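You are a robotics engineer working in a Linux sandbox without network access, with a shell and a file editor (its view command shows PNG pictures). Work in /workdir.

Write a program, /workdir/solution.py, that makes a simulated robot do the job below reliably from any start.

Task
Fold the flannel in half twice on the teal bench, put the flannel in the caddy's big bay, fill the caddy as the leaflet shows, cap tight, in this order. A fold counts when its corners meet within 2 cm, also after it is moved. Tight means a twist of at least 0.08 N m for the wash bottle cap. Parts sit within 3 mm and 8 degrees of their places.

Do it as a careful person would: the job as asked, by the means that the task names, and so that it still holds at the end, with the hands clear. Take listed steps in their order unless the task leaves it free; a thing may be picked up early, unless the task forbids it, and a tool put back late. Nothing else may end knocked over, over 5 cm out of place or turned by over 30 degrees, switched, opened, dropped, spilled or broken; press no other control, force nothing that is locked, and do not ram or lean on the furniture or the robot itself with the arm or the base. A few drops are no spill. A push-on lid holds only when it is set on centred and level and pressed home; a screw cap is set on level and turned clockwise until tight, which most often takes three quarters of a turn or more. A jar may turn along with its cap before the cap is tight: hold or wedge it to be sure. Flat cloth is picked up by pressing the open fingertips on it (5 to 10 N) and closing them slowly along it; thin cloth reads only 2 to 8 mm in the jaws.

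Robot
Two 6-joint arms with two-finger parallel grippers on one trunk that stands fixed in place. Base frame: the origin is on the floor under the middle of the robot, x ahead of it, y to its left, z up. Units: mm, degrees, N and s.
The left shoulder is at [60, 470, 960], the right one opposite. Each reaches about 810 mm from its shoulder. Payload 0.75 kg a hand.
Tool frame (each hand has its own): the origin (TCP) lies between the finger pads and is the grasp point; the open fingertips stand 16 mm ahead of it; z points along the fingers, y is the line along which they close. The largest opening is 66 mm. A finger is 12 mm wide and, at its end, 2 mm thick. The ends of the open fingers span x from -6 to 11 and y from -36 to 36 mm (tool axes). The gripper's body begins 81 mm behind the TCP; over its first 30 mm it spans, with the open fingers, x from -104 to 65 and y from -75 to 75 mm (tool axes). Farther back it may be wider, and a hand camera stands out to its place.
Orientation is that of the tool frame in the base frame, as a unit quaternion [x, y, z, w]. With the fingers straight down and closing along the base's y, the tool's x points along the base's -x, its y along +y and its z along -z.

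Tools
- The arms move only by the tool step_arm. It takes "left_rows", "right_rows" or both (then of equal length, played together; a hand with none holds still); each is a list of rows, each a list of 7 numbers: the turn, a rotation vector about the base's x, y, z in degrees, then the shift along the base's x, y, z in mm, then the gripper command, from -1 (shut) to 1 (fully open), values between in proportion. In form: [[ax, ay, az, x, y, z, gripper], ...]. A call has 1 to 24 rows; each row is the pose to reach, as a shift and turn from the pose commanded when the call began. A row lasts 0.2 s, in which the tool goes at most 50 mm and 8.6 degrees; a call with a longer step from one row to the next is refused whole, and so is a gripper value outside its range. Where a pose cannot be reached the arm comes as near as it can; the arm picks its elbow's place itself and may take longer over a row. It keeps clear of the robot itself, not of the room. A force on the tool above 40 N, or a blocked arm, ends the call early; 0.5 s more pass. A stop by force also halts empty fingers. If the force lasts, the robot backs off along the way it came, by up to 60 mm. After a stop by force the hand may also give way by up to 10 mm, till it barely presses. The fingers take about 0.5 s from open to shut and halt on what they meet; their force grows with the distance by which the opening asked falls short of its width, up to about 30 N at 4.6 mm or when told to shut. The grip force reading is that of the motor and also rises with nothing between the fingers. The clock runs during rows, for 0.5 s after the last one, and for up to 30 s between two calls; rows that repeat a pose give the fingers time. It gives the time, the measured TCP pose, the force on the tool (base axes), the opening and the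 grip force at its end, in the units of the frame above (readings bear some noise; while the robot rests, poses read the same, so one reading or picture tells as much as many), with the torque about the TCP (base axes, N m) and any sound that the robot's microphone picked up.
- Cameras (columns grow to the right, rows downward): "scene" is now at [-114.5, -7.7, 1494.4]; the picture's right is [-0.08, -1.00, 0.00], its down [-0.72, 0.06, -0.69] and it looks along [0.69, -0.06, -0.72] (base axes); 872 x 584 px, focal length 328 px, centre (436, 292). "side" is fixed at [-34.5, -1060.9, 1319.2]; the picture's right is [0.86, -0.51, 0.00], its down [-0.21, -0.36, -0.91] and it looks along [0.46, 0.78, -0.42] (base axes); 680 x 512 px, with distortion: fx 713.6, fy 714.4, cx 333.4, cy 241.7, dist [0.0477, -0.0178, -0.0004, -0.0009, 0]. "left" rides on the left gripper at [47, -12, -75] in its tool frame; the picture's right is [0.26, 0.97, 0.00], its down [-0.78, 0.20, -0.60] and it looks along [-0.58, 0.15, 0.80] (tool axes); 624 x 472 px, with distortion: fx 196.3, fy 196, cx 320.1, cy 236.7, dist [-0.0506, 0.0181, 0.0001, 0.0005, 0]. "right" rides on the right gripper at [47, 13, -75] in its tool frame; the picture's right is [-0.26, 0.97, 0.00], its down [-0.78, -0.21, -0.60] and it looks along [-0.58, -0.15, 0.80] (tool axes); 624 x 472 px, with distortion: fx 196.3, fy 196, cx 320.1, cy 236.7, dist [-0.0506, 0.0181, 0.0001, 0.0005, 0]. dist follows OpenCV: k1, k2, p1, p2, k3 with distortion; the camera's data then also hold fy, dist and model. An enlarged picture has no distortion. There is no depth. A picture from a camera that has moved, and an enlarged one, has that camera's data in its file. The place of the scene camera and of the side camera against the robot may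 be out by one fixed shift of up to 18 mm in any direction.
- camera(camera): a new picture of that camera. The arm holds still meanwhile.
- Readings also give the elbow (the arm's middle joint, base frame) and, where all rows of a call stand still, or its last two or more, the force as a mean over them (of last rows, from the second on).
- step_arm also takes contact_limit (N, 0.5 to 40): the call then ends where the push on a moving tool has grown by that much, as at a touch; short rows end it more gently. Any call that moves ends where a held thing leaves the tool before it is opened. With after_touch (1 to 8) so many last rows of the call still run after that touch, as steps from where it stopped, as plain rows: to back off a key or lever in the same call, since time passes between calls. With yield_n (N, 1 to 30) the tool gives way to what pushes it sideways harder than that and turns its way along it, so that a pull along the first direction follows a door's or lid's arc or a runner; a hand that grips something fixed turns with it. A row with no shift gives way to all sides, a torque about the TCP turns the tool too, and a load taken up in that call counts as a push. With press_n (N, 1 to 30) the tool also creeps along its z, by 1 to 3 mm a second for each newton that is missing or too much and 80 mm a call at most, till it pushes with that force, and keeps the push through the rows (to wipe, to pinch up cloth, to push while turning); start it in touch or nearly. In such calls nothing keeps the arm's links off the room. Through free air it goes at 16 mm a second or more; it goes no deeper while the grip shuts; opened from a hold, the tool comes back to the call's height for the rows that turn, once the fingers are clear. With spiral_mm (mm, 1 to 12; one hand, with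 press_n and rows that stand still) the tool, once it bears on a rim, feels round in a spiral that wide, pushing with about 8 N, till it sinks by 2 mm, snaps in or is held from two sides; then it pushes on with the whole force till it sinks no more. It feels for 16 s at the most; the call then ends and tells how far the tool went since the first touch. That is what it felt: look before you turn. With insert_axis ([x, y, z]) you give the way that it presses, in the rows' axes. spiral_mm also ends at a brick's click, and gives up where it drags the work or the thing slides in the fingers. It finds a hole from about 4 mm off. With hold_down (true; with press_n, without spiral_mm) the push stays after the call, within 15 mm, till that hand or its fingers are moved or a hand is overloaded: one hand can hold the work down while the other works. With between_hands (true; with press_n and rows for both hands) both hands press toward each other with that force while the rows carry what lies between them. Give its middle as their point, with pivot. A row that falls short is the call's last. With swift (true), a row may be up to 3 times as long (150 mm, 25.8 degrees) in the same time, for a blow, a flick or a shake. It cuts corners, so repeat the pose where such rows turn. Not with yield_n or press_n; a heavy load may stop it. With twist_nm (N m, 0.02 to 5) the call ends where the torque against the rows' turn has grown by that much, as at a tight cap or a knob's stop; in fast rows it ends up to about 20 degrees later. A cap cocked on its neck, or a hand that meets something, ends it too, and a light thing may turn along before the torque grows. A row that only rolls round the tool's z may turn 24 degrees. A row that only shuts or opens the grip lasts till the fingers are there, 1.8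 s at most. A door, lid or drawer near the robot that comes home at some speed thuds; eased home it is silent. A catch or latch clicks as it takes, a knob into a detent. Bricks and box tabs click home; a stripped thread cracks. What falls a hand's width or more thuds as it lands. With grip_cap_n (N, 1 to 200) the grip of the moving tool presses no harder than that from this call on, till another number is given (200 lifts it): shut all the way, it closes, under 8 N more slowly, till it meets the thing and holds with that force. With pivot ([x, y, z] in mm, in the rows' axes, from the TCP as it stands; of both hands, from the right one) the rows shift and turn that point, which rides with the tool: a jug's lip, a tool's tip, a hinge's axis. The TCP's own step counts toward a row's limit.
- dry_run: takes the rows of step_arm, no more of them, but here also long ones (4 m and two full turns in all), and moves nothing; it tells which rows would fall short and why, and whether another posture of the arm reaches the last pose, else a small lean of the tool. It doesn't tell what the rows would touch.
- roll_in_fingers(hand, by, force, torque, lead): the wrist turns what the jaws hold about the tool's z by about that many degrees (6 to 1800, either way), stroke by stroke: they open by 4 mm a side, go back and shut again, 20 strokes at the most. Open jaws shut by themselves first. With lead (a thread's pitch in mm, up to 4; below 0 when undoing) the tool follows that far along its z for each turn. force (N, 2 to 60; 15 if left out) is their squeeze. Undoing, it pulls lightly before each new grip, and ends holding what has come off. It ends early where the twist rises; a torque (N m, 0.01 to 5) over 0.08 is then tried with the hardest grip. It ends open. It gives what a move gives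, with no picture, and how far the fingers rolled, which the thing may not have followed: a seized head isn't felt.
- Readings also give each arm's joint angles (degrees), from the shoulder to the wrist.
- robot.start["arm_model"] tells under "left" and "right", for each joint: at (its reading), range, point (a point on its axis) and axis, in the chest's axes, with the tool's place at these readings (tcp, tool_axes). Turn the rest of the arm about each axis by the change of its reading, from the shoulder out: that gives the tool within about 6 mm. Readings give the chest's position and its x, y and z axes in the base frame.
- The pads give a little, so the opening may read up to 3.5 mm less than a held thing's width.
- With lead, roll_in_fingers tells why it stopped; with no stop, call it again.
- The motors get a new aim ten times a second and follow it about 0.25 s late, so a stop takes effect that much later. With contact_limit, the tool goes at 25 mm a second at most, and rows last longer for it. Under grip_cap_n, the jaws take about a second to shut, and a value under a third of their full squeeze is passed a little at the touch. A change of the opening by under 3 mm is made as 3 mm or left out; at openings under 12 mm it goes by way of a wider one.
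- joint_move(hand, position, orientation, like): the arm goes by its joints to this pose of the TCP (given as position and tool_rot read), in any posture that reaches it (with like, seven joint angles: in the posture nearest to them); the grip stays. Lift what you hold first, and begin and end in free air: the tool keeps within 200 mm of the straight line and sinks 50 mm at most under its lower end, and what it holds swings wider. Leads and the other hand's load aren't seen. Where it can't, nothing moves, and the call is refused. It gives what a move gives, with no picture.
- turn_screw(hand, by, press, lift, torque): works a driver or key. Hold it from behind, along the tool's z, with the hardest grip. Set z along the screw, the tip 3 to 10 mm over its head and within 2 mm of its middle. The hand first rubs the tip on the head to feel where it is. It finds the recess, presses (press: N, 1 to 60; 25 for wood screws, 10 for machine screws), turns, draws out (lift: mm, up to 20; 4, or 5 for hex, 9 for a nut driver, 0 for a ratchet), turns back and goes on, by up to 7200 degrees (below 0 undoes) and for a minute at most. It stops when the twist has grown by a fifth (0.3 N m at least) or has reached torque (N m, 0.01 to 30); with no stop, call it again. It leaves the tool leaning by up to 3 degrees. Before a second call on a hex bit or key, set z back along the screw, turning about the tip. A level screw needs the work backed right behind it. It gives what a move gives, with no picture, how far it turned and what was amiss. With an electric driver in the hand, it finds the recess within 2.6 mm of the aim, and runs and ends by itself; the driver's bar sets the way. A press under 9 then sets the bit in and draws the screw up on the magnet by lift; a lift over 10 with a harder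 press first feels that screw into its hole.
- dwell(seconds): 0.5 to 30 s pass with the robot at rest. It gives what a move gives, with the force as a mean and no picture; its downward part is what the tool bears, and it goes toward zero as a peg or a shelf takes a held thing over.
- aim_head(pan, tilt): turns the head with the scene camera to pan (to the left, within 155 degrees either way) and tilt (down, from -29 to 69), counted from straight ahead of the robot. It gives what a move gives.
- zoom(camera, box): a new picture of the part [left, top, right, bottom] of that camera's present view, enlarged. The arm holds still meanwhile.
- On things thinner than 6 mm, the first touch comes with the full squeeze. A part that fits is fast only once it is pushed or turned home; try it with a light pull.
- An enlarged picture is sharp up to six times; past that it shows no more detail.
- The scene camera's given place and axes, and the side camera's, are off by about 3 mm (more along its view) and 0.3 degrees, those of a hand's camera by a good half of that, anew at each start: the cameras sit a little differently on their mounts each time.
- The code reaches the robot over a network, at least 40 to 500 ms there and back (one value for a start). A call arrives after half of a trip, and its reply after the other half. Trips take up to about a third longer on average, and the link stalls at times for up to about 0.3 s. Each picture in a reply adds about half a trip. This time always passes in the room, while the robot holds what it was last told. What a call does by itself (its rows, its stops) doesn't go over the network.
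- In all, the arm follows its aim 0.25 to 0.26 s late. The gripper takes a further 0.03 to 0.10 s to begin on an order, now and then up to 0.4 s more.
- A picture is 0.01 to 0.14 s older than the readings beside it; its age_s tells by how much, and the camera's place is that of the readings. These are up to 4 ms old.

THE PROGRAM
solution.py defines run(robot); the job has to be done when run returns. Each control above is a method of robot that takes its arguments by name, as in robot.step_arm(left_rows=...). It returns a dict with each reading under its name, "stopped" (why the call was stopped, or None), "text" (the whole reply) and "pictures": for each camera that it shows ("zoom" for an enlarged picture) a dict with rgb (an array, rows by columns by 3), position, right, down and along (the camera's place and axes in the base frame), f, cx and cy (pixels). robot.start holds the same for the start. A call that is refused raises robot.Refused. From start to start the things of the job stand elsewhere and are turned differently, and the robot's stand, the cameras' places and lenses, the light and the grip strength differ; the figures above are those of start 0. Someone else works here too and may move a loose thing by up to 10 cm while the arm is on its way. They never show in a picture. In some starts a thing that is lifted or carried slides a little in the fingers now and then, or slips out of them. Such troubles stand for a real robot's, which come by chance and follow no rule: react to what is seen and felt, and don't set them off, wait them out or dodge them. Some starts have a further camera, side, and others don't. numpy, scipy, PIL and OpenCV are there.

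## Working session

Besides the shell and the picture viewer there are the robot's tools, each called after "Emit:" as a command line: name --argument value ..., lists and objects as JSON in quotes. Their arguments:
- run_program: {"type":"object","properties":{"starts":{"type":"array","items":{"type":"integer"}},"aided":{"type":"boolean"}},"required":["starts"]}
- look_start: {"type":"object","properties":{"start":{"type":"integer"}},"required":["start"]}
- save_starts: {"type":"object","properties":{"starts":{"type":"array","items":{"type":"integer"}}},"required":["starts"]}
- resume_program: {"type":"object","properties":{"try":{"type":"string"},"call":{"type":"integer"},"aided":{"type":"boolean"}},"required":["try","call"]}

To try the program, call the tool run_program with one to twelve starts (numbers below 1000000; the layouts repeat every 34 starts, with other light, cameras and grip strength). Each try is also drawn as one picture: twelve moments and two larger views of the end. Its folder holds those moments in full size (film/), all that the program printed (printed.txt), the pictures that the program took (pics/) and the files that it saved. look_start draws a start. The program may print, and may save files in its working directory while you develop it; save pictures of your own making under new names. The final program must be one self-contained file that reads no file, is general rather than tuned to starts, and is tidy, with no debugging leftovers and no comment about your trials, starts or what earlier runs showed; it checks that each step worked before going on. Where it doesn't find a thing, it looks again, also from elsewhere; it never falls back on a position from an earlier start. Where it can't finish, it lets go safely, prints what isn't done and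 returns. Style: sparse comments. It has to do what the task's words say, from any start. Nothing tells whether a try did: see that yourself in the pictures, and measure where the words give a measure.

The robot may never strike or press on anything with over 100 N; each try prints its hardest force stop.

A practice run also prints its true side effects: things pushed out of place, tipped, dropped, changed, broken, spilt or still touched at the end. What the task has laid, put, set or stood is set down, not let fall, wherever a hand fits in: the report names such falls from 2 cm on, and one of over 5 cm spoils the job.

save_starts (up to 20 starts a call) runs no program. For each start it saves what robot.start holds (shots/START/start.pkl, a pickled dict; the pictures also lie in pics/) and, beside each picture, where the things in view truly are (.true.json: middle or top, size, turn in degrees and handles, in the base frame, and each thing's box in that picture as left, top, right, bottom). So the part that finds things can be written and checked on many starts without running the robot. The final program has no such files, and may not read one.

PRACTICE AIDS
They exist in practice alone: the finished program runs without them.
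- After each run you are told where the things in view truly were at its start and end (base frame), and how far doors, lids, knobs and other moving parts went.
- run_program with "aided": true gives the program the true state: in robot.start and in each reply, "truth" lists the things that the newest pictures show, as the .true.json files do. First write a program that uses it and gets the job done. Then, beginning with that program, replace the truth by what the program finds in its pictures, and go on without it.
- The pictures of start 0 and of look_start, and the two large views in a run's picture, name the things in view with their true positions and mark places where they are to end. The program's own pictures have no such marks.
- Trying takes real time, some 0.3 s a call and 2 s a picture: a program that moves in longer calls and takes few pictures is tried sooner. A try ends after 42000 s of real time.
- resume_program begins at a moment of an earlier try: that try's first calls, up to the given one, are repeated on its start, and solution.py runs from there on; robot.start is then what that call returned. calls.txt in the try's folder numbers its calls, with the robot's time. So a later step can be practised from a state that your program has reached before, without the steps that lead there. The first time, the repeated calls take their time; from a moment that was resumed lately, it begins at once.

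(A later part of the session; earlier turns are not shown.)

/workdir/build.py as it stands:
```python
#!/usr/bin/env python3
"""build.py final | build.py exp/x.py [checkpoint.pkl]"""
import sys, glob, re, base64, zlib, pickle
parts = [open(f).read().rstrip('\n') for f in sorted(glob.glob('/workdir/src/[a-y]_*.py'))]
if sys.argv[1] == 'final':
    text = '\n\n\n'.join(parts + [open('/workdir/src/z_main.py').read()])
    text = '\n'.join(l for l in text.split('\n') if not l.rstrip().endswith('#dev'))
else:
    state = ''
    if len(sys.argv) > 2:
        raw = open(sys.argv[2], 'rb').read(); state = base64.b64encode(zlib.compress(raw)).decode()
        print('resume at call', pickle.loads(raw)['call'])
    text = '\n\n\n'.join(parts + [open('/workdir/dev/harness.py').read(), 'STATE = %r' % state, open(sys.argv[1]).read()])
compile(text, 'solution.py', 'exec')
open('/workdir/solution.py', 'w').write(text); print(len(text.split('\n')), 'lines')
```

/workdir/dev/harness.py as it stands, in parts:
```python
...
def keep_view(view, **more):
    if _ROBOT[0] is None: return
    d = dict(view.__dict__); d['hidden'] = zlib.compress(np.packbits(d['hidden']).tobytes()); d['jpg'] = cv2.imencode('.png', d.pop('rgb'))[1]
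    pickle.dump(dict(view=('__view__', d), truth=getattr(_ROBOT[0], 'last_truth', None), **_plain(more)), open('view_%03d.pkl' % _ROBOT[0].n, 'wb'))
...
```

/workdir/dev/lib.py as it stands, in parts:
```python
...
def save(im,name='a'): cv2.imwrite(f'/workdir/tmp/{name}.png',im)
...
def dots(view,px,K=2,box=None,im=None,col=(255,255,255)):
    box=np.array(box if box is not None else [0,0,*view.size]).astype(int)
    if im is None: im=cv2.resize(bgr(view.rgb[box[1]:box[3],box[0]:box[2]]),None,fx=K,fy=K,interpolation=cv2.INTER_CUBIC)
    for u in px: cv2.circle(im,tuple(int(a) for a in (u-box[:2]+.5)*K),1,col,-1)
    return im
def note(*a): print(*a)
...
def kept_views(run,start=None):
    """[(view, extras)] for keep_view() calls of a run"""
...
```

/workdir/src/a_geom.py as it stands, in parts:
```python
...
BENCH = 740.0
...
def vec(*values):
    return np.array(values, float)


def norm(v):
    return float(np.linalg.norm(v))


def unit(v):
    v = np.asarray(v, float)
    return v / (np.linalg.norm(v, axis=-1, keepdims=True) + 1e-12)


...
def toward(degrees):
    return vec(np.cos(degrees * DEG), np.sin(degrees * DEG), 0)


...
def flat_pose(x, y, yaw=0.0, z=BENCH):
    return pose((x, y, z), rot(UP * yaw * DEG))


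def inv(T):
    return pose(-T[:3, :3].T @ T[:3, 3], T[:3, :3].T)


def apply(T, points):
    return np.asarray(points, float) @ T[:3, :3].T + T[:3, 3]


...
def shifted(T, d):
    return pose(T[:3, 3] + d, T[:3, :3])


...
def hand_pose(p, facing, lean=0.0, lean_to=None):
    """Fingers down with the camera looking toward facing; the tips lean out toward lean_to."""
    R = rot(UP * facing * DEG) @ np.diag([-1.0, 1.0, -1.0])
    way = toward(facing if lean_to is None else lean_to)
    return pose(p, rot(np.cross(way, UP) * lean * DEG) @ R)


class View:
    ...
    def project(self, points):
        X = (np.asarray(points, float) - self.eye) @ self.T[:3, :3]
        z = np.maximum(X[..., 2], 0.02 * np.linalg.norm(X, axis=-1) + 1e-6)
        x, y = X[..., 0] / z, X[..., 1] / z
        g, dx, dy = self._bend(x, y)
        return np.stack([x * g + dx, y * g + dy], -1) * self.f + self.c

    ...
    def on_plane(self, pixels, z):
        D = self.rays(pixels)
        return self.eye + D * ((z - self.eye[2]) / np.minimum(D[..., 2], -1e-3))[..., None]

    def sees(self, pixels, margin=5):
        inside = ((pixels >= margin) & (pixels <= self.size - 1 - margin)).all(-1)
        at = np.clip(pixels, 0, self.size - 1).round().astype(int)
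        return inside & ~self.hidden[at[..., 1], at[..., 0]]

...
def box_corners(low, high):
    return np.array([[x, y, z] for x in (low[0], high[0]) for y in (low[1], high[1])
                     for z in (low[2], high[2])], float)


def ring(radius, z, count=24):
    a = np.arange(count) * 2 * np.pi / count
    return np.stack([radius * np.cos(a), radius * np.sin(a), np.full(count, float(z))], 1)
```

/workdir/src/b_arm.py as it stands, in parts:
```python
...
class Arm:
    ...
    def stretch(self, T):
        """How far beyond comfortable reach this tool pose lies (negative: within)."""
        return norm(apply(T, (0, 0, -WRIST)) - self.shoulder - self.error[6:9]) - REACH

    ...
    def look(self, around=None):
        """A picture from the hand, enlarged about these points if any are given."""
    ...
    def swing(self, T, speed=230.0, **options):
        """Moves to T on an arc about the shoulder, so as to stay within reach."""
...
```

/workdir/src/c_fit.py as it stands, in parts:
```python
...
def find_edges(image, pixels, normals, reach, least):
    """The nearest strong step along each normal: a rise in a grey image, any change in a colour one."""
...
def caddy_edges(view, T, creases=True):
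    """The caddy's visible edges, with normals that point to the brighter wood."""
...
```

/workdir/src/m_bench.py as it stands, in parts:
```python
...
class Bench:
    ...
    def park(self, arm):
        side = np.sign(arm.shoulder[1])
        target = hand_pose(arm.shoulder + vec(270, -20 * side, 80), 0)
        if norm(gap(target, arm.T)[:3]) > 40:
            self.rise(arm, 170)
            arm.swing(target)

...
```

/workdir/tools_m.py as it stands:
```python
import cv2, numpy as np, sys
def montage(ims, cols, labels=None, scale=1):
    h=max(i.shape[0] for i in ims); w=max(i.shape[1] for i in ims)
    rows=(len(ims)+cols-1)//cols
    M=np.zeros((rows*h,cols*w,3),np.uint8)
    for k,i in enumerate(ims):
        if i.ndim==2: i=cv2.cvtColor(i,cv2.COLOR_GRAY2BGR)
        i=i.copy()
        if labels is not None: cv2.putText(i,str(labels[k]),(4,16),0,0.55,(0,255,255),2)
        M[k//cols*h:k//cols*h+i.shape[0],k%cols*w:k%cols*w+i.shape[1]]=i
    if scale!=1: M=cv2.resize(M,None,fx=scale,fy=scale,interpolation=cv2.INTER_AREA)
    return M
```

View /workdir/tmp/a.png

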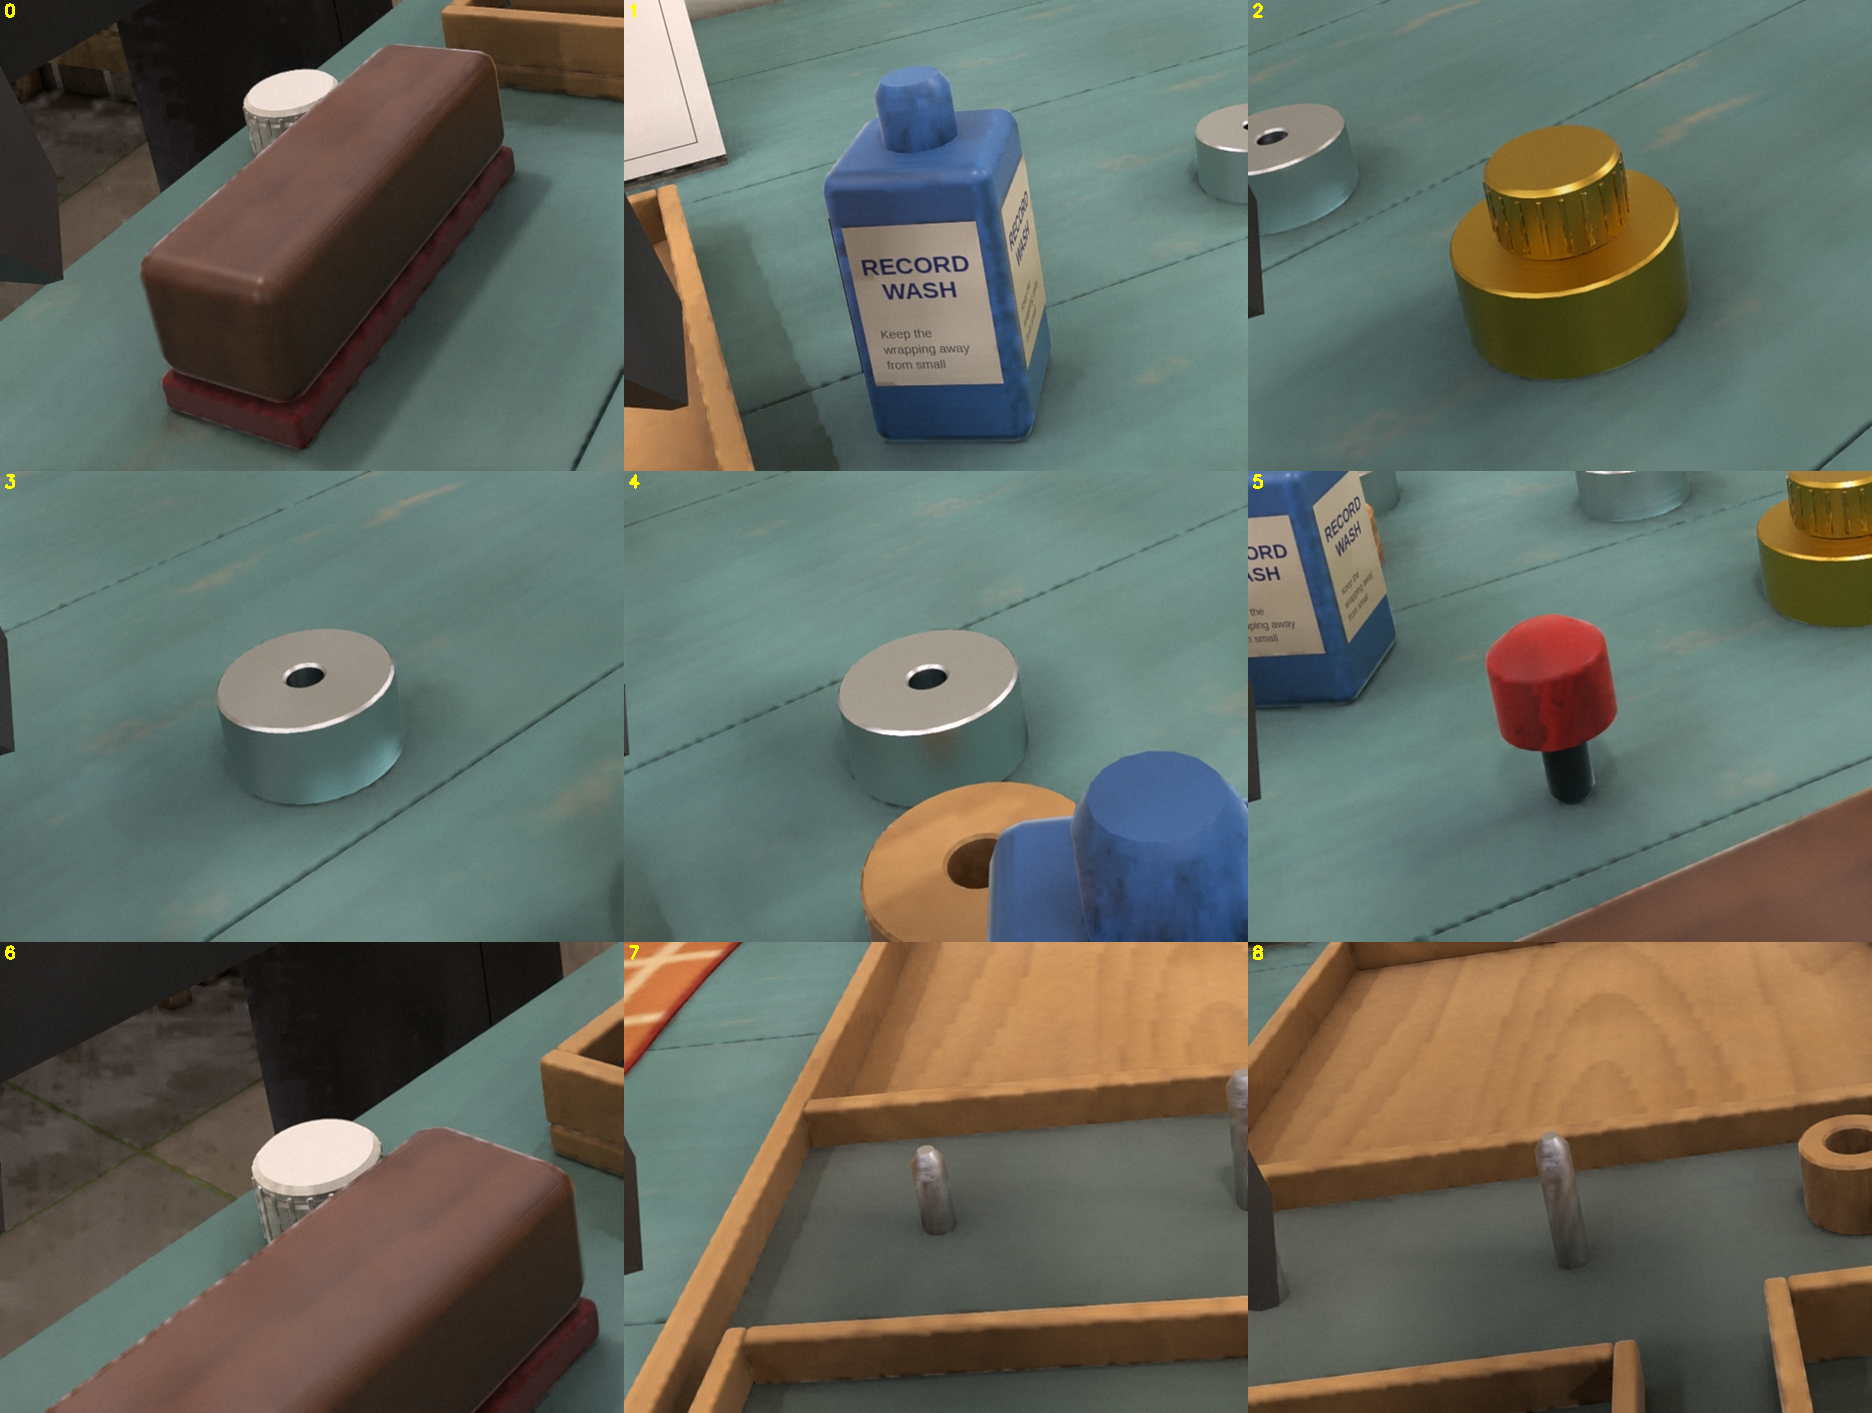

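```bash
cd /workdir && cat > src/d_shapes.py <<'E'
# ---------------------------------------------------------------- shapes of the parts (z from the foot)

def lathe(*profile):
    return np.concatenate([ring(radius, z, 48) for radius, z in profile])


def block(a, b, low, high, rounding):
    ball = np.concatenate([ring(np.cos(t), np.sin(t), 16) for t in np.linspace(-np.pi / 2, np.pi / 2, 9)])
    middle, half = vec(0, 0, (low + high) / 2), vec(a, b, (high - low) / 2) - rounding
    signs = box_corners((-1, -1, -1), (1, 1, 1))
    return np.concatenate([middle + half * s + rounding * ball[(ball * s >= -1e-9).all(1)] for s in signs])


def outline_of(pieces, view, T, step=5.0):
    """Points on the outlines of convex pieces, each of which hides those after it, with outward normals."""
    found, covered = [], np.zeros(view.hidden.shape, np.uint8)
    for piece in pieces:
        pixels = np.clip(view.project(apply(T, piece)), -3000, 3000)
        hull = cv2.convexHull(pixels.astype(np.float32), returnPoints=False).ravel()
        loop = np.r_[hull, hull[0]]
        sides = np.diff(pixels[loop], axis=0)
        run = np.r_[0, np.cumsum(np.linalg.norm(sides, axis=1))]
        at = np.arange(0.5, max(int(run[-1] / step), 12)) * run[-1] / max(int(run[-1] / step), 12)
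        local = np.stack([np.interp(at, run, piece[loop, k]) for k in range(3)], 1)
        side = unit(sides[np.searchsorted(run, at) - 1])
        spots = view.project(apply(T, local))
        cells = np.clip(spots, 0, view.size - 1).round().astype(int)
        keep = view.sees(spots) & (covered[cells[:, 1], cells[:, 0]] == 0)
        found.append((local[keep], spots[keep], np.c_[side[:, 1], -side[:, 0]][keep]))
        polygon = pixels[hull].round().astype(np.int32)
        cv2.fillConvexPoly(covered, polygon, 1)
        cv2.polylines(covered, [polygon], True, 1, 5)
    return [np.concatenate(column) for column in zip(*found)]
E
cat > dev/p1.py <<'E'
exec(open('/workdir/dev/lib.py').read())
from scipy.optimize import least_squares
V=kept_views(26)
M={
 'velvet record brush':(lambda p:[block(p[0],p[1],p[2],p[3],p[4]),block(p[5],p[6],0,p[7],p[8])],[50,17,7,36,3,50,17,7,.6],-89),
 'record wash bottle':(lambda p:[lathe((p[0],p[1]),(p[2],p[3]),(p[2],p[4])),block(p[5],p[5],0,p[4],p[6])],[6,80,8.5,76,65,18,3],-32),
 'record weight':(lambda p:[lathe((p[0]-p[5],p[1]),(p[0],p[1]-p[5]),(p[0],p[2])),lathe((p[3]-p[4],p[2]),(p[3],p[2]-p[4]),(p[3],p[4]),(p[3]-p[4],0))],[14,36,20,24,.7,1.2],0),
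 'spindle adapter':(lambda p:[lathe((p[0],p[1])),lathe((p[2]-p[3],p[1]),(p[2],p[1]-p[3])),lathe((p[2],p[1]-p[3]),(p[2],0))],[4.4,18,19,.7],0),
 'stylus brush':(lambda p:[lathe((p[0],p[1]),(p[2],p[3]),(p[2],p[4])),lathe((p[5],p[4]),(p[5],p[6]),(p[7],0))],[6,40,12.5,36,20,5,3,3.5],0),
 'wash bottle cap':(lambda p:[lathe((p[0],p[1]),(p[2],p[3]),(p[2],0))],[12,18,13.3,16.5],0),
 'brush stand':(lambda p:[lathe((p[0],p[1])),lathe((p[2],p[1])),lathe((p[2],p[1]),(p[2],0))],[6,18,20],0),
 'short':(lambda p:[lathe((p[0],p[1])),lathe((p[0],p[1]),(p[2],p[3]),(p[2],8.5))],[2,28,3.5,25],0),
 'tall':(lambda p:[lathe((p[0],p[1])),lathe((p[0],p[1]),(p[2],p[3]),(p[2],8.5))],[2,43,3.5,40],0),
 'socket':(lambda p:[lathe((p[0],p[1])),lathe((p[2],p[1])),lathe((p[2],p[1]),(p[2],8.5))],[5.8,24,11],0)}
ims=[]
for i in range(0,33,3):
    name=V[i][1]['name_']; f,p0,yaw=M[name]; c=V[i][1]['p']; cad=V[i][1]['caddy']
    if len(sys.argv)>1 and name not in sys.argv[1:]: continue
    vs=[v for v,k in V[i:i+3]]
    if name in('brush stand','wash bottle cap'): vs=vs[:2]
    n=len(p0); x=np.r_[p0,c[0],c[1],yaw,np.zeros(3*len(vs))]
    if name in('short','tall'):
        # start from the bright tip in the first view
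        v=vs[0]; g=cv2.GaussianBlur(v.rgb.min(2).astype(np.float32),(0,0),6); g[:100]=0; g[350:]=0; g[:,:200]=0; g[:,450:]=0
        x[n:n+2]=v.on_plane(np.array(np.unravel_index(g.argmax(),g.shape))[::-1],BENCH+p0[1])[:2]
    Tof=lambda x,j: shifted(flat_pose(*x[n:n+3]),x[n+3+3*j:n+6+3*j])
    x00=x.copy()
    for reach in (24,16,12,8,6,4,3,3):
        data=[]
        for j,v in enumerate(vs):
            im=cv2.GaussianBlur(v.rgb.astype(np.float32),(0,0),max(1,reach/6)); im=16*np.sqrt(im)
            loc,px,nr=outline_of(f(x[:n]),v,Tof(x,j)); off,ok=find_edges(im,px,nr,reach,1.2)
            # tie each point to piece vertices by finite differences of the support function
            data.append((px[ok]+nr[ok]*off[ok,None],nr[ok],px[ok]))
        def which(x,j):
            pcs=[vs[j].project(apply(Tof(x,j),q)) for q in f(x[:n])]
            return np.stack([(q@data[j][1].T).max(0) for q in pcs])
        idx=[np.abs(which(x,j)-(data[j][2]*data[j][1]).sum(1)).argmin(0) for j in range(len(vs))]
        def res(y):
            r=[ (which(y,j)[idx[j],np.arange(len(idx[j]))]-(data[j][0]*data[j][1]).sum(1))/max(reach/4,1) for j in range(len(vs))]
            return np.r_[np.concatenate(r),y[n+3:]*(4 if reach<10 else 8),(y[:n]-p0)*(1 if reach<10 else 6),(y[n+2]-yaw)*.1]
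        x=least_squares(res,x,loss='soft_l1',max_nfev=15,x_scale=1.,diff_step=None).x
    print(name,x[:n],'at',x[n:n+3]-np.r_[c[:2],yaw],'caddy',apply(inv(cad),vec(x[n],x[n+1],BENCH)),'\n   shifts',x[n+3:])
    for j,v in enumerate(vs):
        px=outline_of(f(x[:n]),v,Tof(x,j),9)[1]; m=(px.min(0)+px.max(0))/2; h=max(np.ptp(px,axis=0).max()/2+12,60); im=dots(v,px,1,col=(255,0,255))
        ims.append(cv2.resize(cv2.getRectSubPix(im,(int(2*h),int(2*h)),tuple(map(float,m))),(250,250),interpolation=cv2.INTER_AREA))
save(montage(ims,8,['']*len(ims),1.0))
E
time python3 dev/p1.py
```

```text
velvet record brush [48.96 14.7  -2.39 33.89  0.66 50.03 16.32  7.46  2.5 ] at [0.25 0.83 0.19] caddy [-139.7  -193.21    0.  ] 
   shifts [-0.36  0.02 -1.84  0.16 -0.77 -0.45  0.19  1.24  3.91]
record wash bottle [ 5.37 78.41  7.81 75.42 63.78 17.57  3.48] at [-0.81 -2.23 -0.43] caddy [  39.23 -155.22    0.  ] 
   shifts [ 0.62  1.89 -3.5   0.15  0.27 -0.97 -1.7   2.51 -2.83]
record weight [13.56 35.87 21.5  22.92  1.74  1.34] at [ -2.13   0.33 -43.09] caddy [  -9.05 -292.67    0.  ] 
   shifts [ 1.07  0.   -2.2   0.01 -2.98  0.02 -4.19  3.58 -1.03]
spindle adapter [ 4.03 16.4  18.36  0.13] at [ -1.62   1.04 -10.8 ] caddy [  92.46 -270.94    0.  ] 
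   shifts [ 0.05 -0.   -0.67  0.34 -2.52 -0.15 -4.04  2.8  -0.08]
spindle adapter [ 3.93 16.47 18.43  0.29] at [-1.78  0.36 -4.79] caddy [ 162.27 -183.6     0.  ] 
   shifts [ 0.02  0.   -0.55  0.49 -2.1  -0.   -3.75  2.11 -0.55]
stylus brush [ 6.7  38.42 12.03 34.   18.54  4.57  3.11  3.67] at [ -1.51   0.79 -52.72] caddy [ -52.45 -194.22    0.  ] 
   shifts [ 0.01  0.   -0.17  0.75 -2.27 -0.11 -2.47  0.98 -1.2 ]
wash bottle cap [11.64 17.73 13.33 14.9 ] at [ 0.23 -1.34  2.44] caddy [-189.73 -149.39    0.  ] 
   shifts [-0.58  1.02 -0.3   0.69 -0.68  0.06]
brush stand [ 5.56 15.86 19.49] at [-1.24 -1.15 -6.82] caddy [ 108.8  -166.12    0.  ] 
   shifts [-0.18  0.97 -0.04  0.18 -0.97 -0.08]
short [ 1.72 26.9   3.26 23.26] at [ -5.59  -0.24 -21.13] caddy [-67.59  59.76   0.  ] 
   shifts [-0.22 -0.09  0.14  0.21 -0.19 -0.11  0.    0.59 -0.13]
tall [ 1.69 40.09  3.1  35.53] at [-5.81  0.64 15.92] caddy [-67.81  -4.36   0.  ] 
   shifts [-0.28 -0.34 -0.12  0.23 -0.03 -0.07  0.02  0.59  0.22]
socket [ 6.93 24.64  9.08] at [-2.8   0.57 -6.43] caddy [-57.8  -65.44   0.  ] 
   shifts [-0.12  0.45  0.1   0.54 -0.11 -0.09 -0.14 -0.13 -1.23]
real	0m14.839s
user	0m23.831s
sys	0m0.162s
```

View /workdir/tmp/a.png

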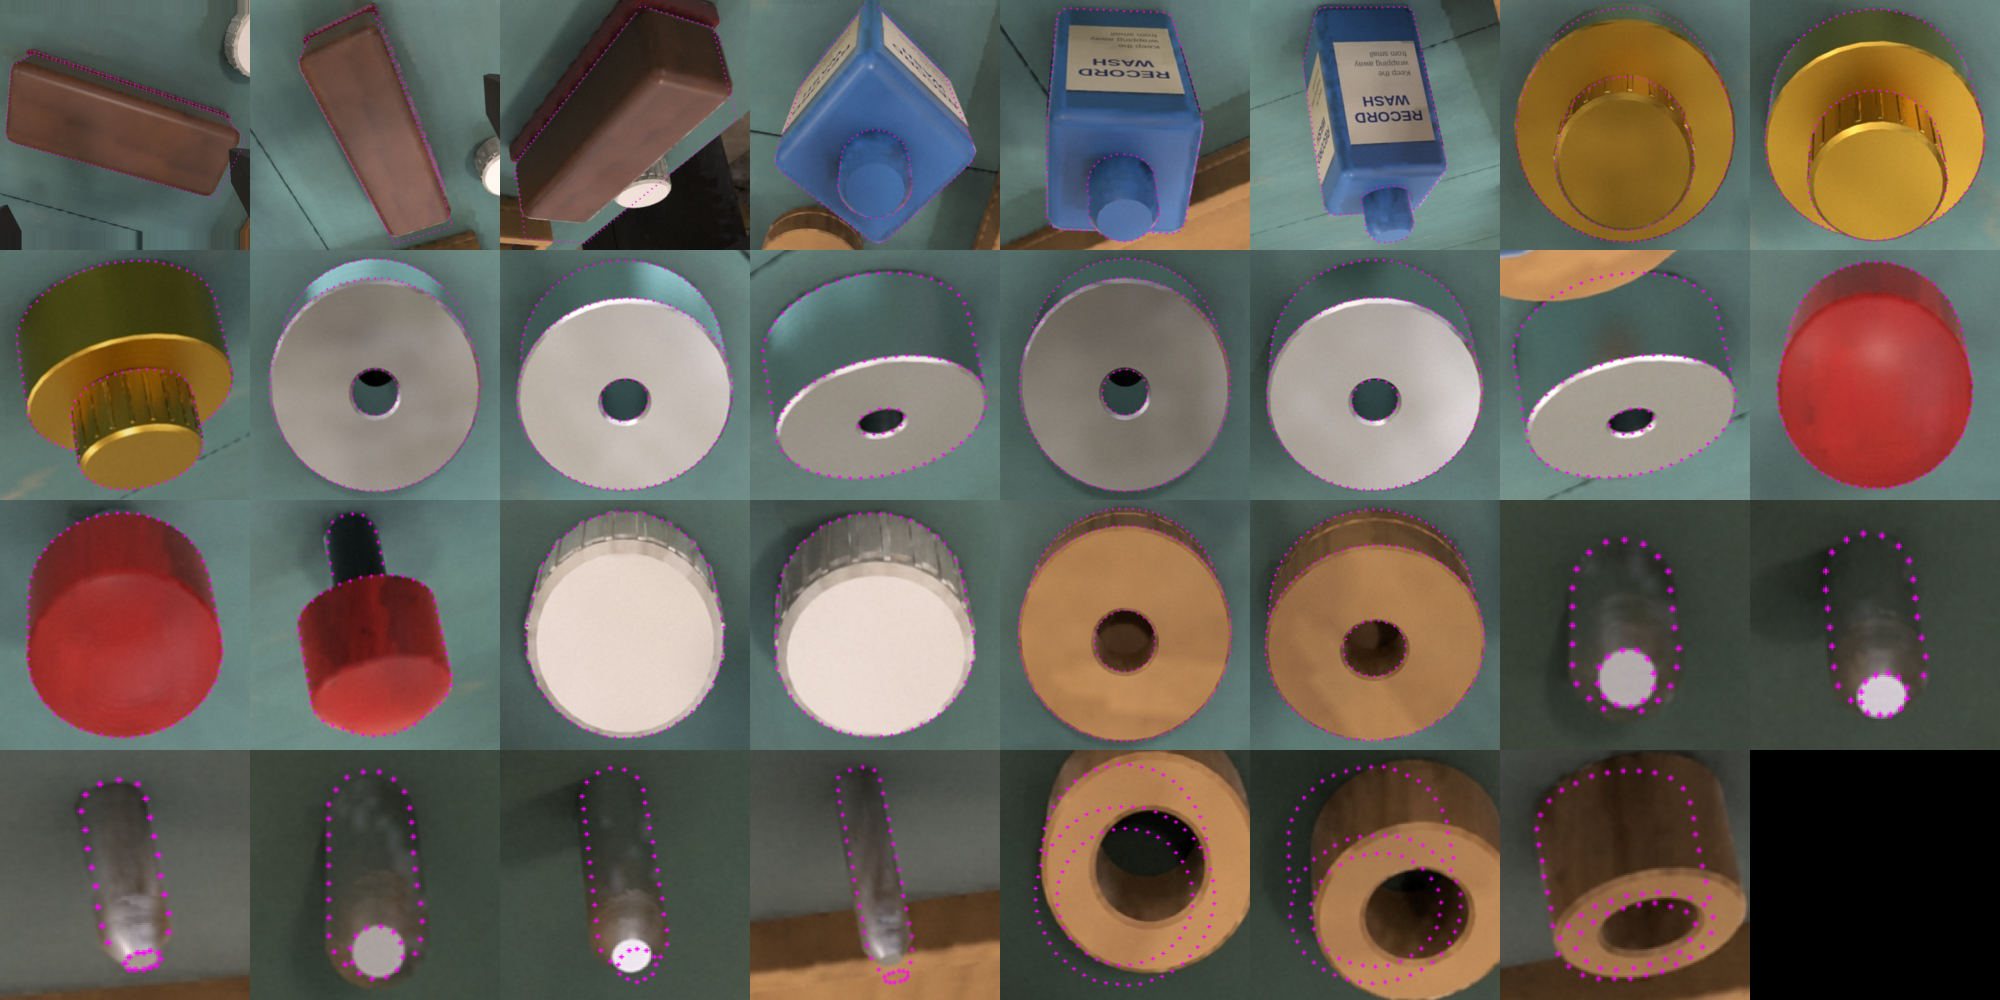

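```bash
cd /workdir && python3 - <<'E'
s=open('dev/p1.py').read()
s=s.replace("ims=[]\n","""ims=[]
FIX={'velvet record brush':[0,1,3],'record wash bottle':[1,5],'record weight':[1,3],'spindle adapter':[1,2],'stylus brush':[1],'wash bottle cap':[1],'brush stand':[1,2],'short':[],'tall':[1],'socket':[]}
M['socket'][1][:]=[5.8,24,11]
def seg(v,name):
    c=v.rgb.astype(np.float32)+4; R,G,B=c.transpose(2,0,1)
    return {'velvet record brush':(R>1.15*G)&(G<1.35*B),'socket':(R>1.2*G)}.get(name)
""")
s=s.replace("    Tof=lambda","""    if name=='socket': x[n:n+2]=apply(cad,vec(-61,-64,0))[:2]
    if name=='velvet record brush': x[n+3:]=[0,0,-2,0,-1,-1,3,4,-3]
    wt=np.ones(n); wt[FIX[name]]=30; soft=.1 if name not in('short','tall','socket') else 2
    Tof=lambda""")
s=s.replace("y[n+3:]*(4 if reach<10 else 8),(y[:n]-p0)*(1 if reach<10 else 6)","y[n+3:]*soft*(1 if reach<10 else 8),(y[:n]-p0)*wt*(1 if reach<10 else 16)")
s=s.replace("(24,16,12,8,6,4,3,3)","(30,24,16,12,8,6,4,3,3,3)")
open('dev/p1.py','w').write(s)
E
python3 dev/p1.py
```

```text
velvet record brush [50.   16.78  1.01 36.01  5.02 41.74 11.82  7.   -4.47] at [ 2.68 -1.23  0.16] caddy [-137.27 -195.26    0.  ] 
   shifts [-2.06  1.47 -6.85 -2.38  1.74 -5.67  4.38 -3.27  6.91]
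record wash bottle [ 5.12 80.    8.16 76.41 64.37 18.21  3.61] at [ 2.46 -1.89  0.08] caddy [  42.5  -154.88    0.  ] 
   shifts [ -0.95   1.9   -8.09   2.09   9.49 -13.92  -0.52   1.03  -5.78]
record weight [13.05 35.99 23.14 24.03  9.63  4.04] at [-18.74 -13.12  -1.12] caddy [ -25.66 -306.12    0.  ] 
   shifts [19.62 13.13 -2.78 20.85 15.41 -4.31 -8.16 29.83 12.76]
spindle adapter [ 4.08 17.4  19.06  0.44] at [3.06 0.07 2.26] caddy [  97.13 -271.9     0.  ] 
   shifts [-2.77  0.76 -7.32 -2.22  0.97 -6.98 -1.82 -0.16 -5.73]
spindle adapter [ 4.06 17.69 19.06  0.41] at [0.35 0.45 1.81] caddy [ 164.4  -183.51    0.  ] 
   shifts [-0.36 -0.05 -7.28  0.05  0.46 -6.9   0.32 -0.41 -5.83]
stylus brush [ 6.89 40.   12.29 35.68 19.84  4.65  3.03  2.83] at [-0.47  1.   -1.59] caddy [ -51.42 -194.02    0.  ] 
   shifts [-0.01 -0.04 -4.94  0.48 -0.74 -4.89  0.35 -0.17 -4.9 ]
wash bottle cap [11.54 18.   13.44 14.89] at [ 0.4  -3.05 -5.06] caddy [-189.56 -151.1     0.  ] 
   shifts [-0.43  2.92 -1.52  0.57  1.51 -0.84]
brush stand [ 5.72 16.57 20.04] at [ 0.15 -0.7  23.54] caddy [ 110.2  -165.67    0.  ] 
   shifts [-0.11  0.68 -5.46  0.03  0.9  -5.61]
short [ 1.72 26.94  3.23 23.24] at [-5.48 -0.25  4.02] caddy [-67.48  59.75   0.  ] 
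   shifts [-0.51 -0.22  0.84  0.11 -0.24 -0.    0.29  0.79 -0.4 ]
tall [ 1.72 42.99  3.46 40.1 ] at [-5.52  0.8  -1.61] caddy [-67.52  -4.2    0.  ] 
   shifts [-0.35 -0.18 -4.24  0.33  0.11  0.09  0.01  0.06  0.1 ]
socket [ 5.5  23.42 11.07] at [ -6.42   2.26 -11.52] caddy [-61.42 -63.74   0.  ] 
   shifts [-0.1  -0.16 -0.06  0.01  0.34 -0.05  0.1  -0.14  0.62]
```

View /workdir/tmp/a.png

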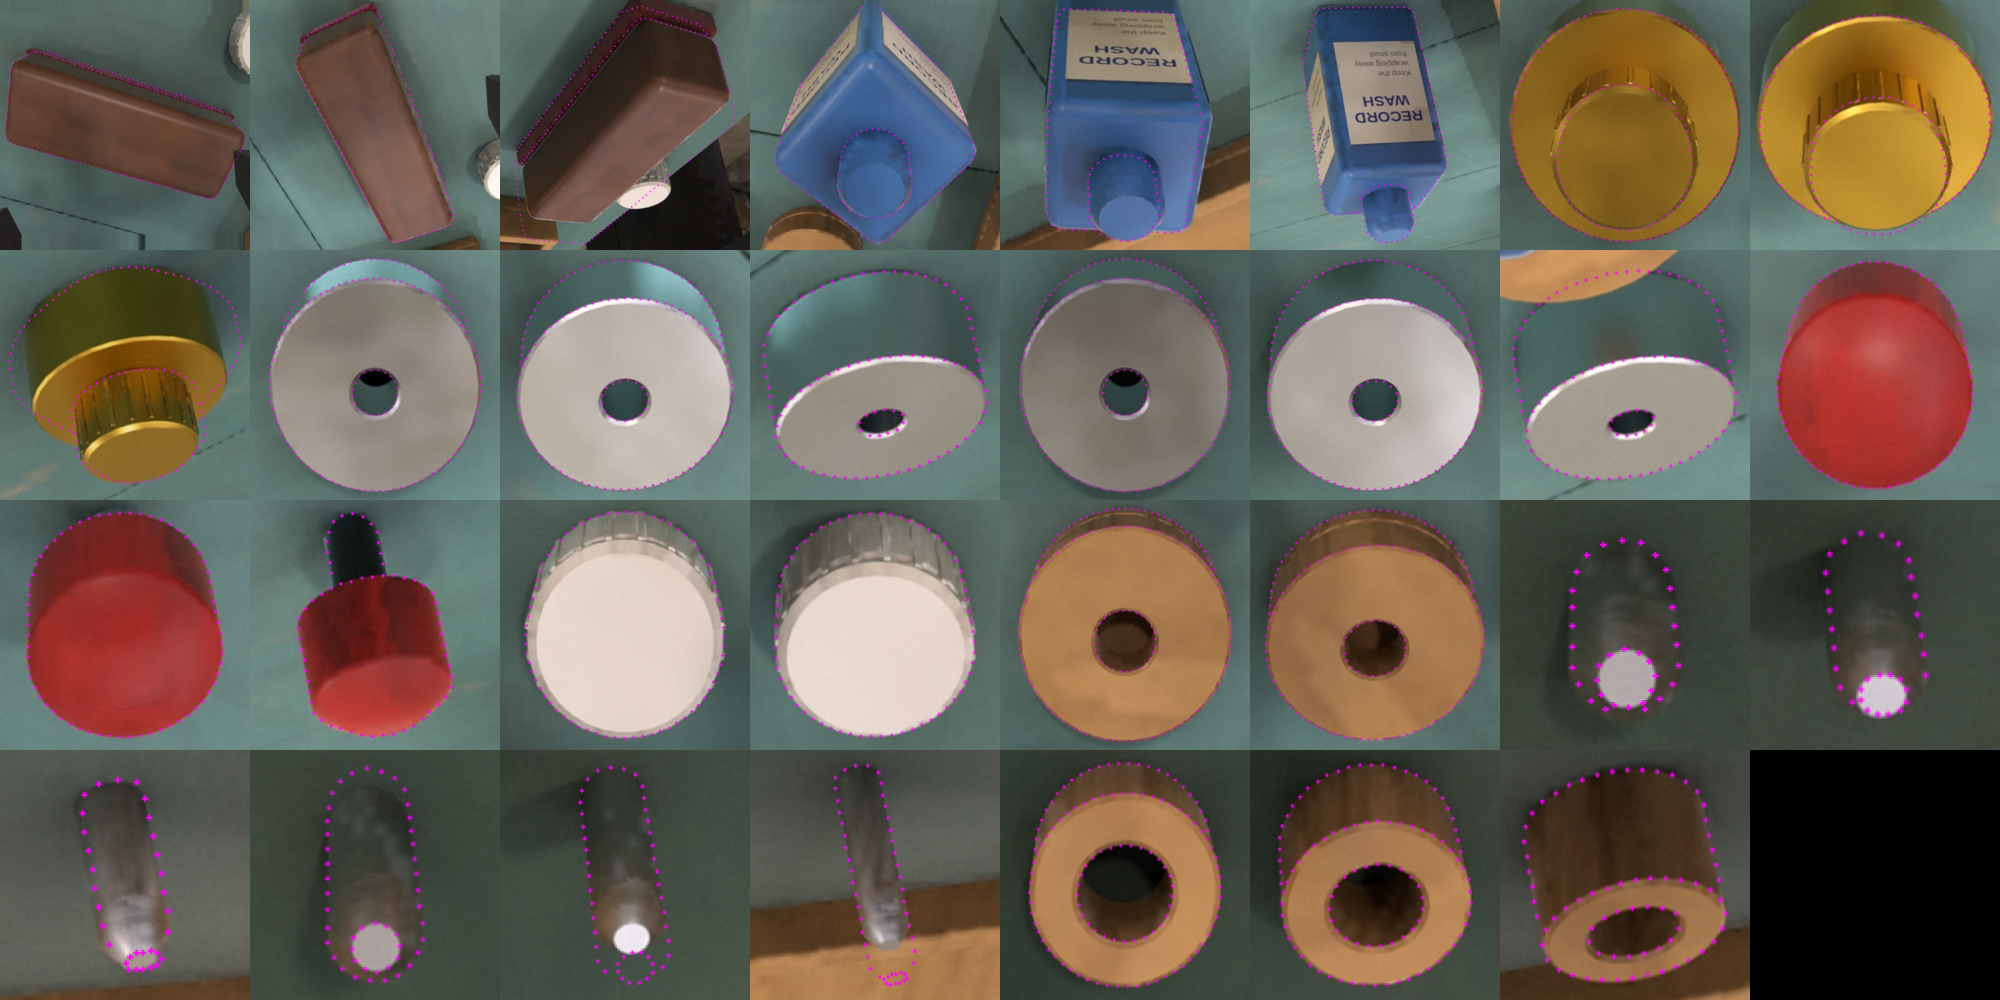

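```bash
cd /workdir && cat > dev/p2.py <<'E'
exec(open('/workdir/dev/lib.py').read())
V=kept_views(26)
ims=[]
for i,box in ((20,(0,200,200,420)),(2,(0,330,230,472)),(26,(250,0,624,300)),(5,(380,0,624,330))):
    v,k=V[i]; cad=k['caddy']
    px=caddy_edges(v,cad)[1]
    K=600/max(box[2]-box[0],box[3]-box[1]); im=dots(v,px,K,box); im=cv2.rotate(im,cv2.ROTATE_180)
    c=np.zeros((604,604,3),np.uint8); c[:im.shape[0],:im.shape[1]]=im; ims.append(c)
save(montage(ims,2,['']*4,1.0))
E
python3 dev/p2.py; cat dev/em2.py | head -60
```

```text
import sys,pickle,json; sys.path.insert(0,'..')
from geo0 import *; from kin0 import *
np.set_printoptions(linewidth=200,suppress=True,precision=2)
LOG=pickle.load(open('../runs/005_start9/log.pkl','rb')); st=LOG[0]['r']
L=[l for l in LOG if l['kind']=='pic']
p,V=pickle.load(open('ba.pkl','rb')); C=np.array([435,-120,740.])
def skew(v): return np.array([[0,-v[2],v[1]],[v[2],0,-v[0]],[-v[1],v[0],0]])
for side in('right','left'):
  rows=[]
  for k,(l,v) in enumerate(zip(L,V)):
    sd=l['side']
    if sd!=side or v[4][0]<.58*v[4][1] or k in(2,8,9,18,20): continue
    K=Kin(st['arm_model'][sd]); r=l['last']
    q=np.radians(r[sd+'_joint angles'])[[0,1,3,4,5,6]]
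    p0,R0,J,P,A=K.fk(q); pr=np.array(r[sd+'_position']); Rr=Rot.from_quat(r[sd+'_tool_rot']).as_matrix()
    dR=v[2]@v[0].T; pt=dR@(pr-C-v[1])+v[3]+C
    e=np.r_[pt-pr,Rot.from_matrix(dR).as_rotvec()]
    F=np.r_[r[sd+'_wrist_force'],np.array(r[sd+'_wrist_torque'])*1000]
    # gravity torque
    cm=[(P[1]+P[2])/2,(P[2]+P[4])/2,P[4]+(p0-P[4])*.45]; m=[.9,.8,.9]
    g=np.array([sum(A[j]@np.cross(c-P[j],[0,0,-9.8*mm])/1000 for c,mm,first in zip(cm,m,(1,3,5)) if j<=first) for j in range(6)])
    Jm=np.zeros((6,6)); Jm[:3,:3]=Rr; Jm[3:,3:]=Rr; Jm[:3,3:]=-skew(pr-C-v[1]).T@Rr*-1*0+(-skew(pr-C-v[1]))@Rr
    Jb=np.eye(6); Jb[:3,3:]=-skew(pr-P[1])
    rows.append(dict(e=e,J=J,Jm=Jm,g=g,q=q,Jb=Jb,tau=J.T@F/1000,dq=K.ik(l['p'],l['R'],q)-K.ik(pr,Rr,q)))
  W=np.array([1/.4]*3+[1/np.radians(.1)]*3)
  d=np.radians(1)
  def blocks(r): return dict(off=r['J']*2*d,mount=r['Jm']*([1.5]*3+[.2*d]*3),grav=r['J']*r['g']*.3*d,base=r['Jb']*([2]*3+[.3*d]*3),gain=r['J']*(r['q']-rows[0]['q'])*.005,back=r['J']*np.tanh((r['dq']-np.mean([x['dq'] for x in rows],0))/(.2*d))*.2*d)
  for names in(['off'],['off','mount'],['off','mount','grav'],['off','mount','back'],['off','mount','base'],['off','mount','gain'],['off','mount','grav','back'],['off','mount','grav','base','gain','back']):
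    A=np.concatenate([np.concatenate([blocks(r)[n] for n in names],1)*W[:,None] for r in rows]); b=np.concatenate([r['e']*W for r in rows])
    w=np.ones(len(b))
    for _ in range(5):
        x=np.linalg.solve(A.T@(A*w[:,None])+np.eye(A.shape[1]),A.T@(b*w)); res=b-A@x; w=1/(1+(res/2)**2)
    res=res.reshape(-1,6)/W; res[:,3:]/=d
    print(side,len(rows),names,'mad',1.48*np.median(abs(res),0),'rms',res.std(0)); print('     ',x.reshape(-1,6).round(2).tolist())
```

View /workdir/tmp/a.png

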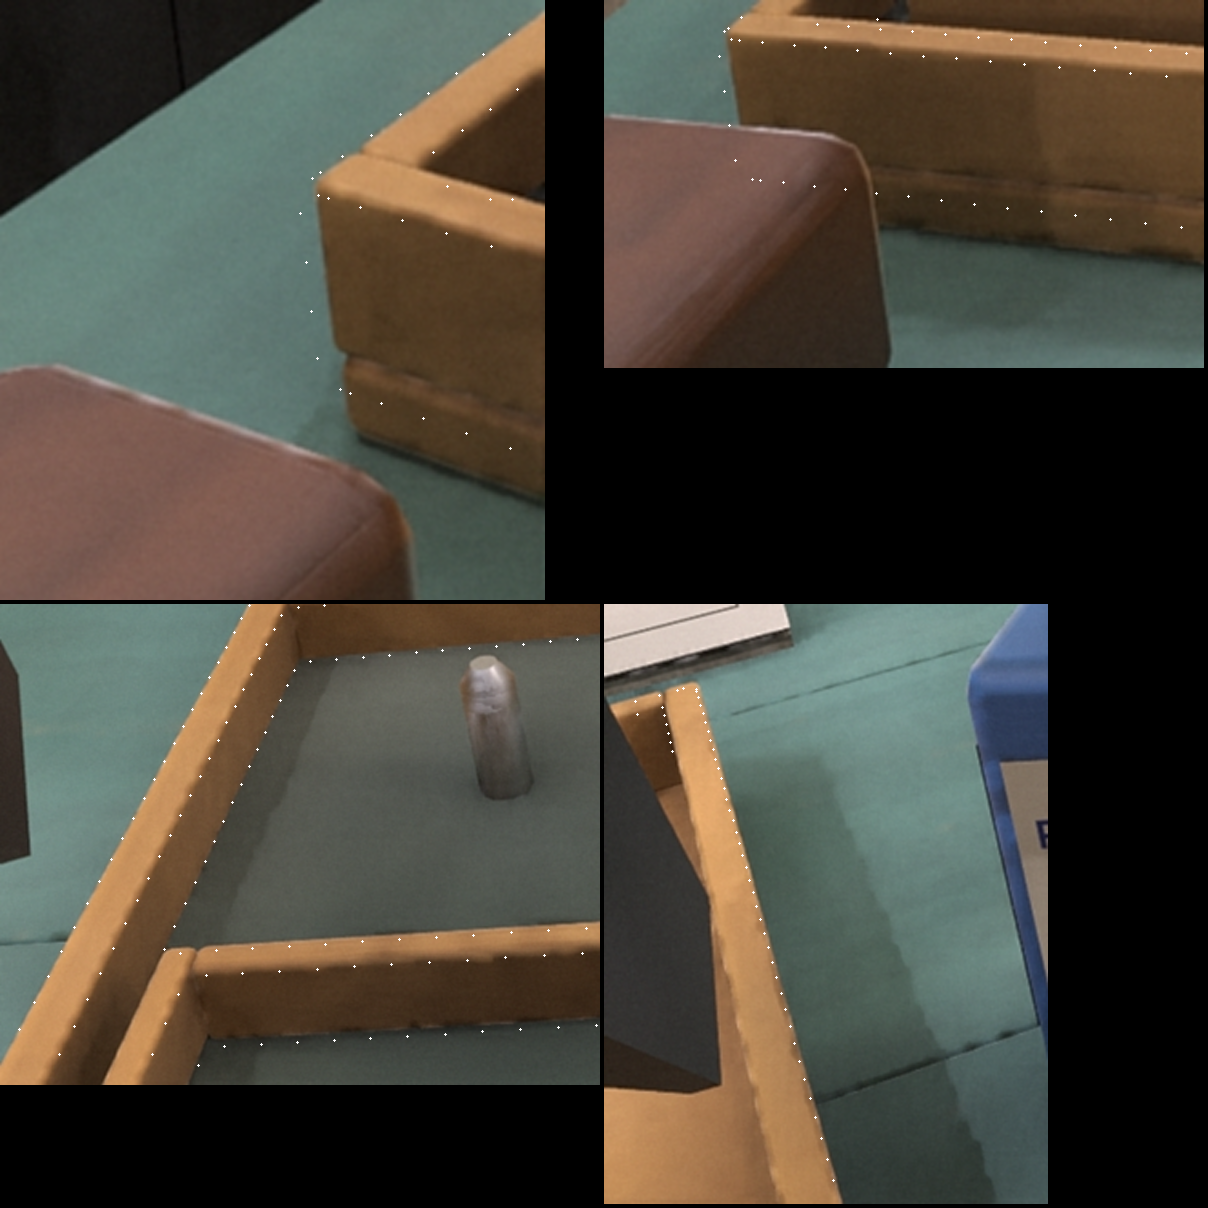

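```bash
cd /workdir && cat > exp/p2.py <<'E'
def experiment(job):
    R = job.right; cad = job.caddy
    front = apply(cad, box_corners((-168, -106, 0), (-25, 106, 25)))
    def shot(p, facing, back, h, lean, pts):
        q = apply(cad, p) - toward(facing) * back; q[2] = BENCH + h
        T = hand_pose(q, facing, lean)
        if R.stretch(T) > 0: note('far', p, facing, R.stretch(T)); return
        R.swing(T); keep_view(R.look(pts), caddy=cad)
    c = vec(-95, 0, 0)
    for f, back, h, lean in ((90, 20, 110, 0), (45, 20, 110, 0), (0, 10, 120, 0), (135, 40, 110, 0), (180, 30, 110, 0), (90, 140, 110, 25), (135, 150, 110, 25), (50, 130, 110, 25), (170, 130, 100, 20)):
        shot(c, f, back, h, lean, front)
    for p, f in (((-150, -103, 0), 90), ((0, -103, 0), 90), ((120, -103, 0), 80), ((-165, -60, 0), 45)):
        shot(vec(*p), f, 60, 95, 40, apply(cad, box_corners((-35, -35, 0), (35, 35, 25)) + p))
    for p in ((-68, 60, 10), (-68, -4, 10), (-61, -64, 10), (-127, -64, 10), (-130, 36, 10)):
        for f, back, h, lean in ((90, 0, 65, 0), (140, 50, 70, 20), (40, 50, 70, 20)):
            shot(vec(*p), f, back, h, lean, apply(cad, box_corners((-50, -50, 0), (50, 50, 25)) + p))
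    job.park(R)
E
./build.py exp/p2.py runs/026_start9/ck_cal.pkl
```

```text
resume at call 31
957 lines
```

Emit:
resume_program --try "026_start9" --call 31 --aided true

```text
start 9: the program ran to its end; ended at 164 s after 58 calls; force stops 0; side effects: none; picture: runs/027_start9/film.png
truly, at the start (base frame, mm): flannel middle [475.0, 216.0, 741.0], its own corners [[327.0, 381.0, 741.0], [310.0, 80.0, 741.0], [613.0, 57.0, 741.0], [630.0, 358.0, 743.0]], 100% lying open; teal bench top [570.0, 30.0, 740.0], turned -90.0 degrees; caddy's big bay top [501.0, -120.0, 748.0], turned -90.0 degrees; velvet record brush middle [295.0, -314.0, 758.0], turned -89.0 degrees; record wash bottle middle [475.0, -273.0, 780.0], turned -32.0 degrees; record weight middle [428.0, -413.0, 758.0], turned -83.0 degrees; spindle adapter middle [529.0, -392.0, 749.0], turned 111.0 degrees; spindle adapter middle [599.0, -304.0, 749.0], turned 91.0 degrees; stylus brush middle [384.0, -315.0, 760.0], turned -133.0 degrees; wash bottle cap middle [245.0, -268.0, 749.0], turned -85.0 degrees; brush stand middle [545.0, -285.0, 749.0], turned 180.0 degrees; record care caddy middle [435.0, -120.0, 761.0], turned -90.0 degrees
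truly, at the end (base frame, mm): flannel middle [475.0, 216.0, 741.0], its own corners [[327.0, 381.0, 741.0], [310.0, 80.0, 741.0], [613.0, 57.0, 741.0], [630.0, 358.0, 743.0]], 100% lying open; teal bench top [570.0, 30.0, 740.0], turned -90.0 degrees; caddy's big bay top [501.0, -120.0, 748.0], turned -90.0 degrees; velvet record brush middle [295.0, -314.0, 758.0], turned -89.0 degrees; record wash bottle middle [475.0, -273.0, 780.0], turned -32.0 degrees; record weight middle [428.0, -413.0, 758.0], turned -83.0 degrees; spindle adapter middle [529.0, -392.0, 749.0], turned 111.0 degrees; spindle adapter middle [599.0, -304.0, 749.0], turned 91.0 degrees; stylus brush middle [384.0, -315.0, 760.0], turned -133.0 degrees; wash bottle cap middle [245.0, -268.0, 749.0], turned -85.0 degrees
```

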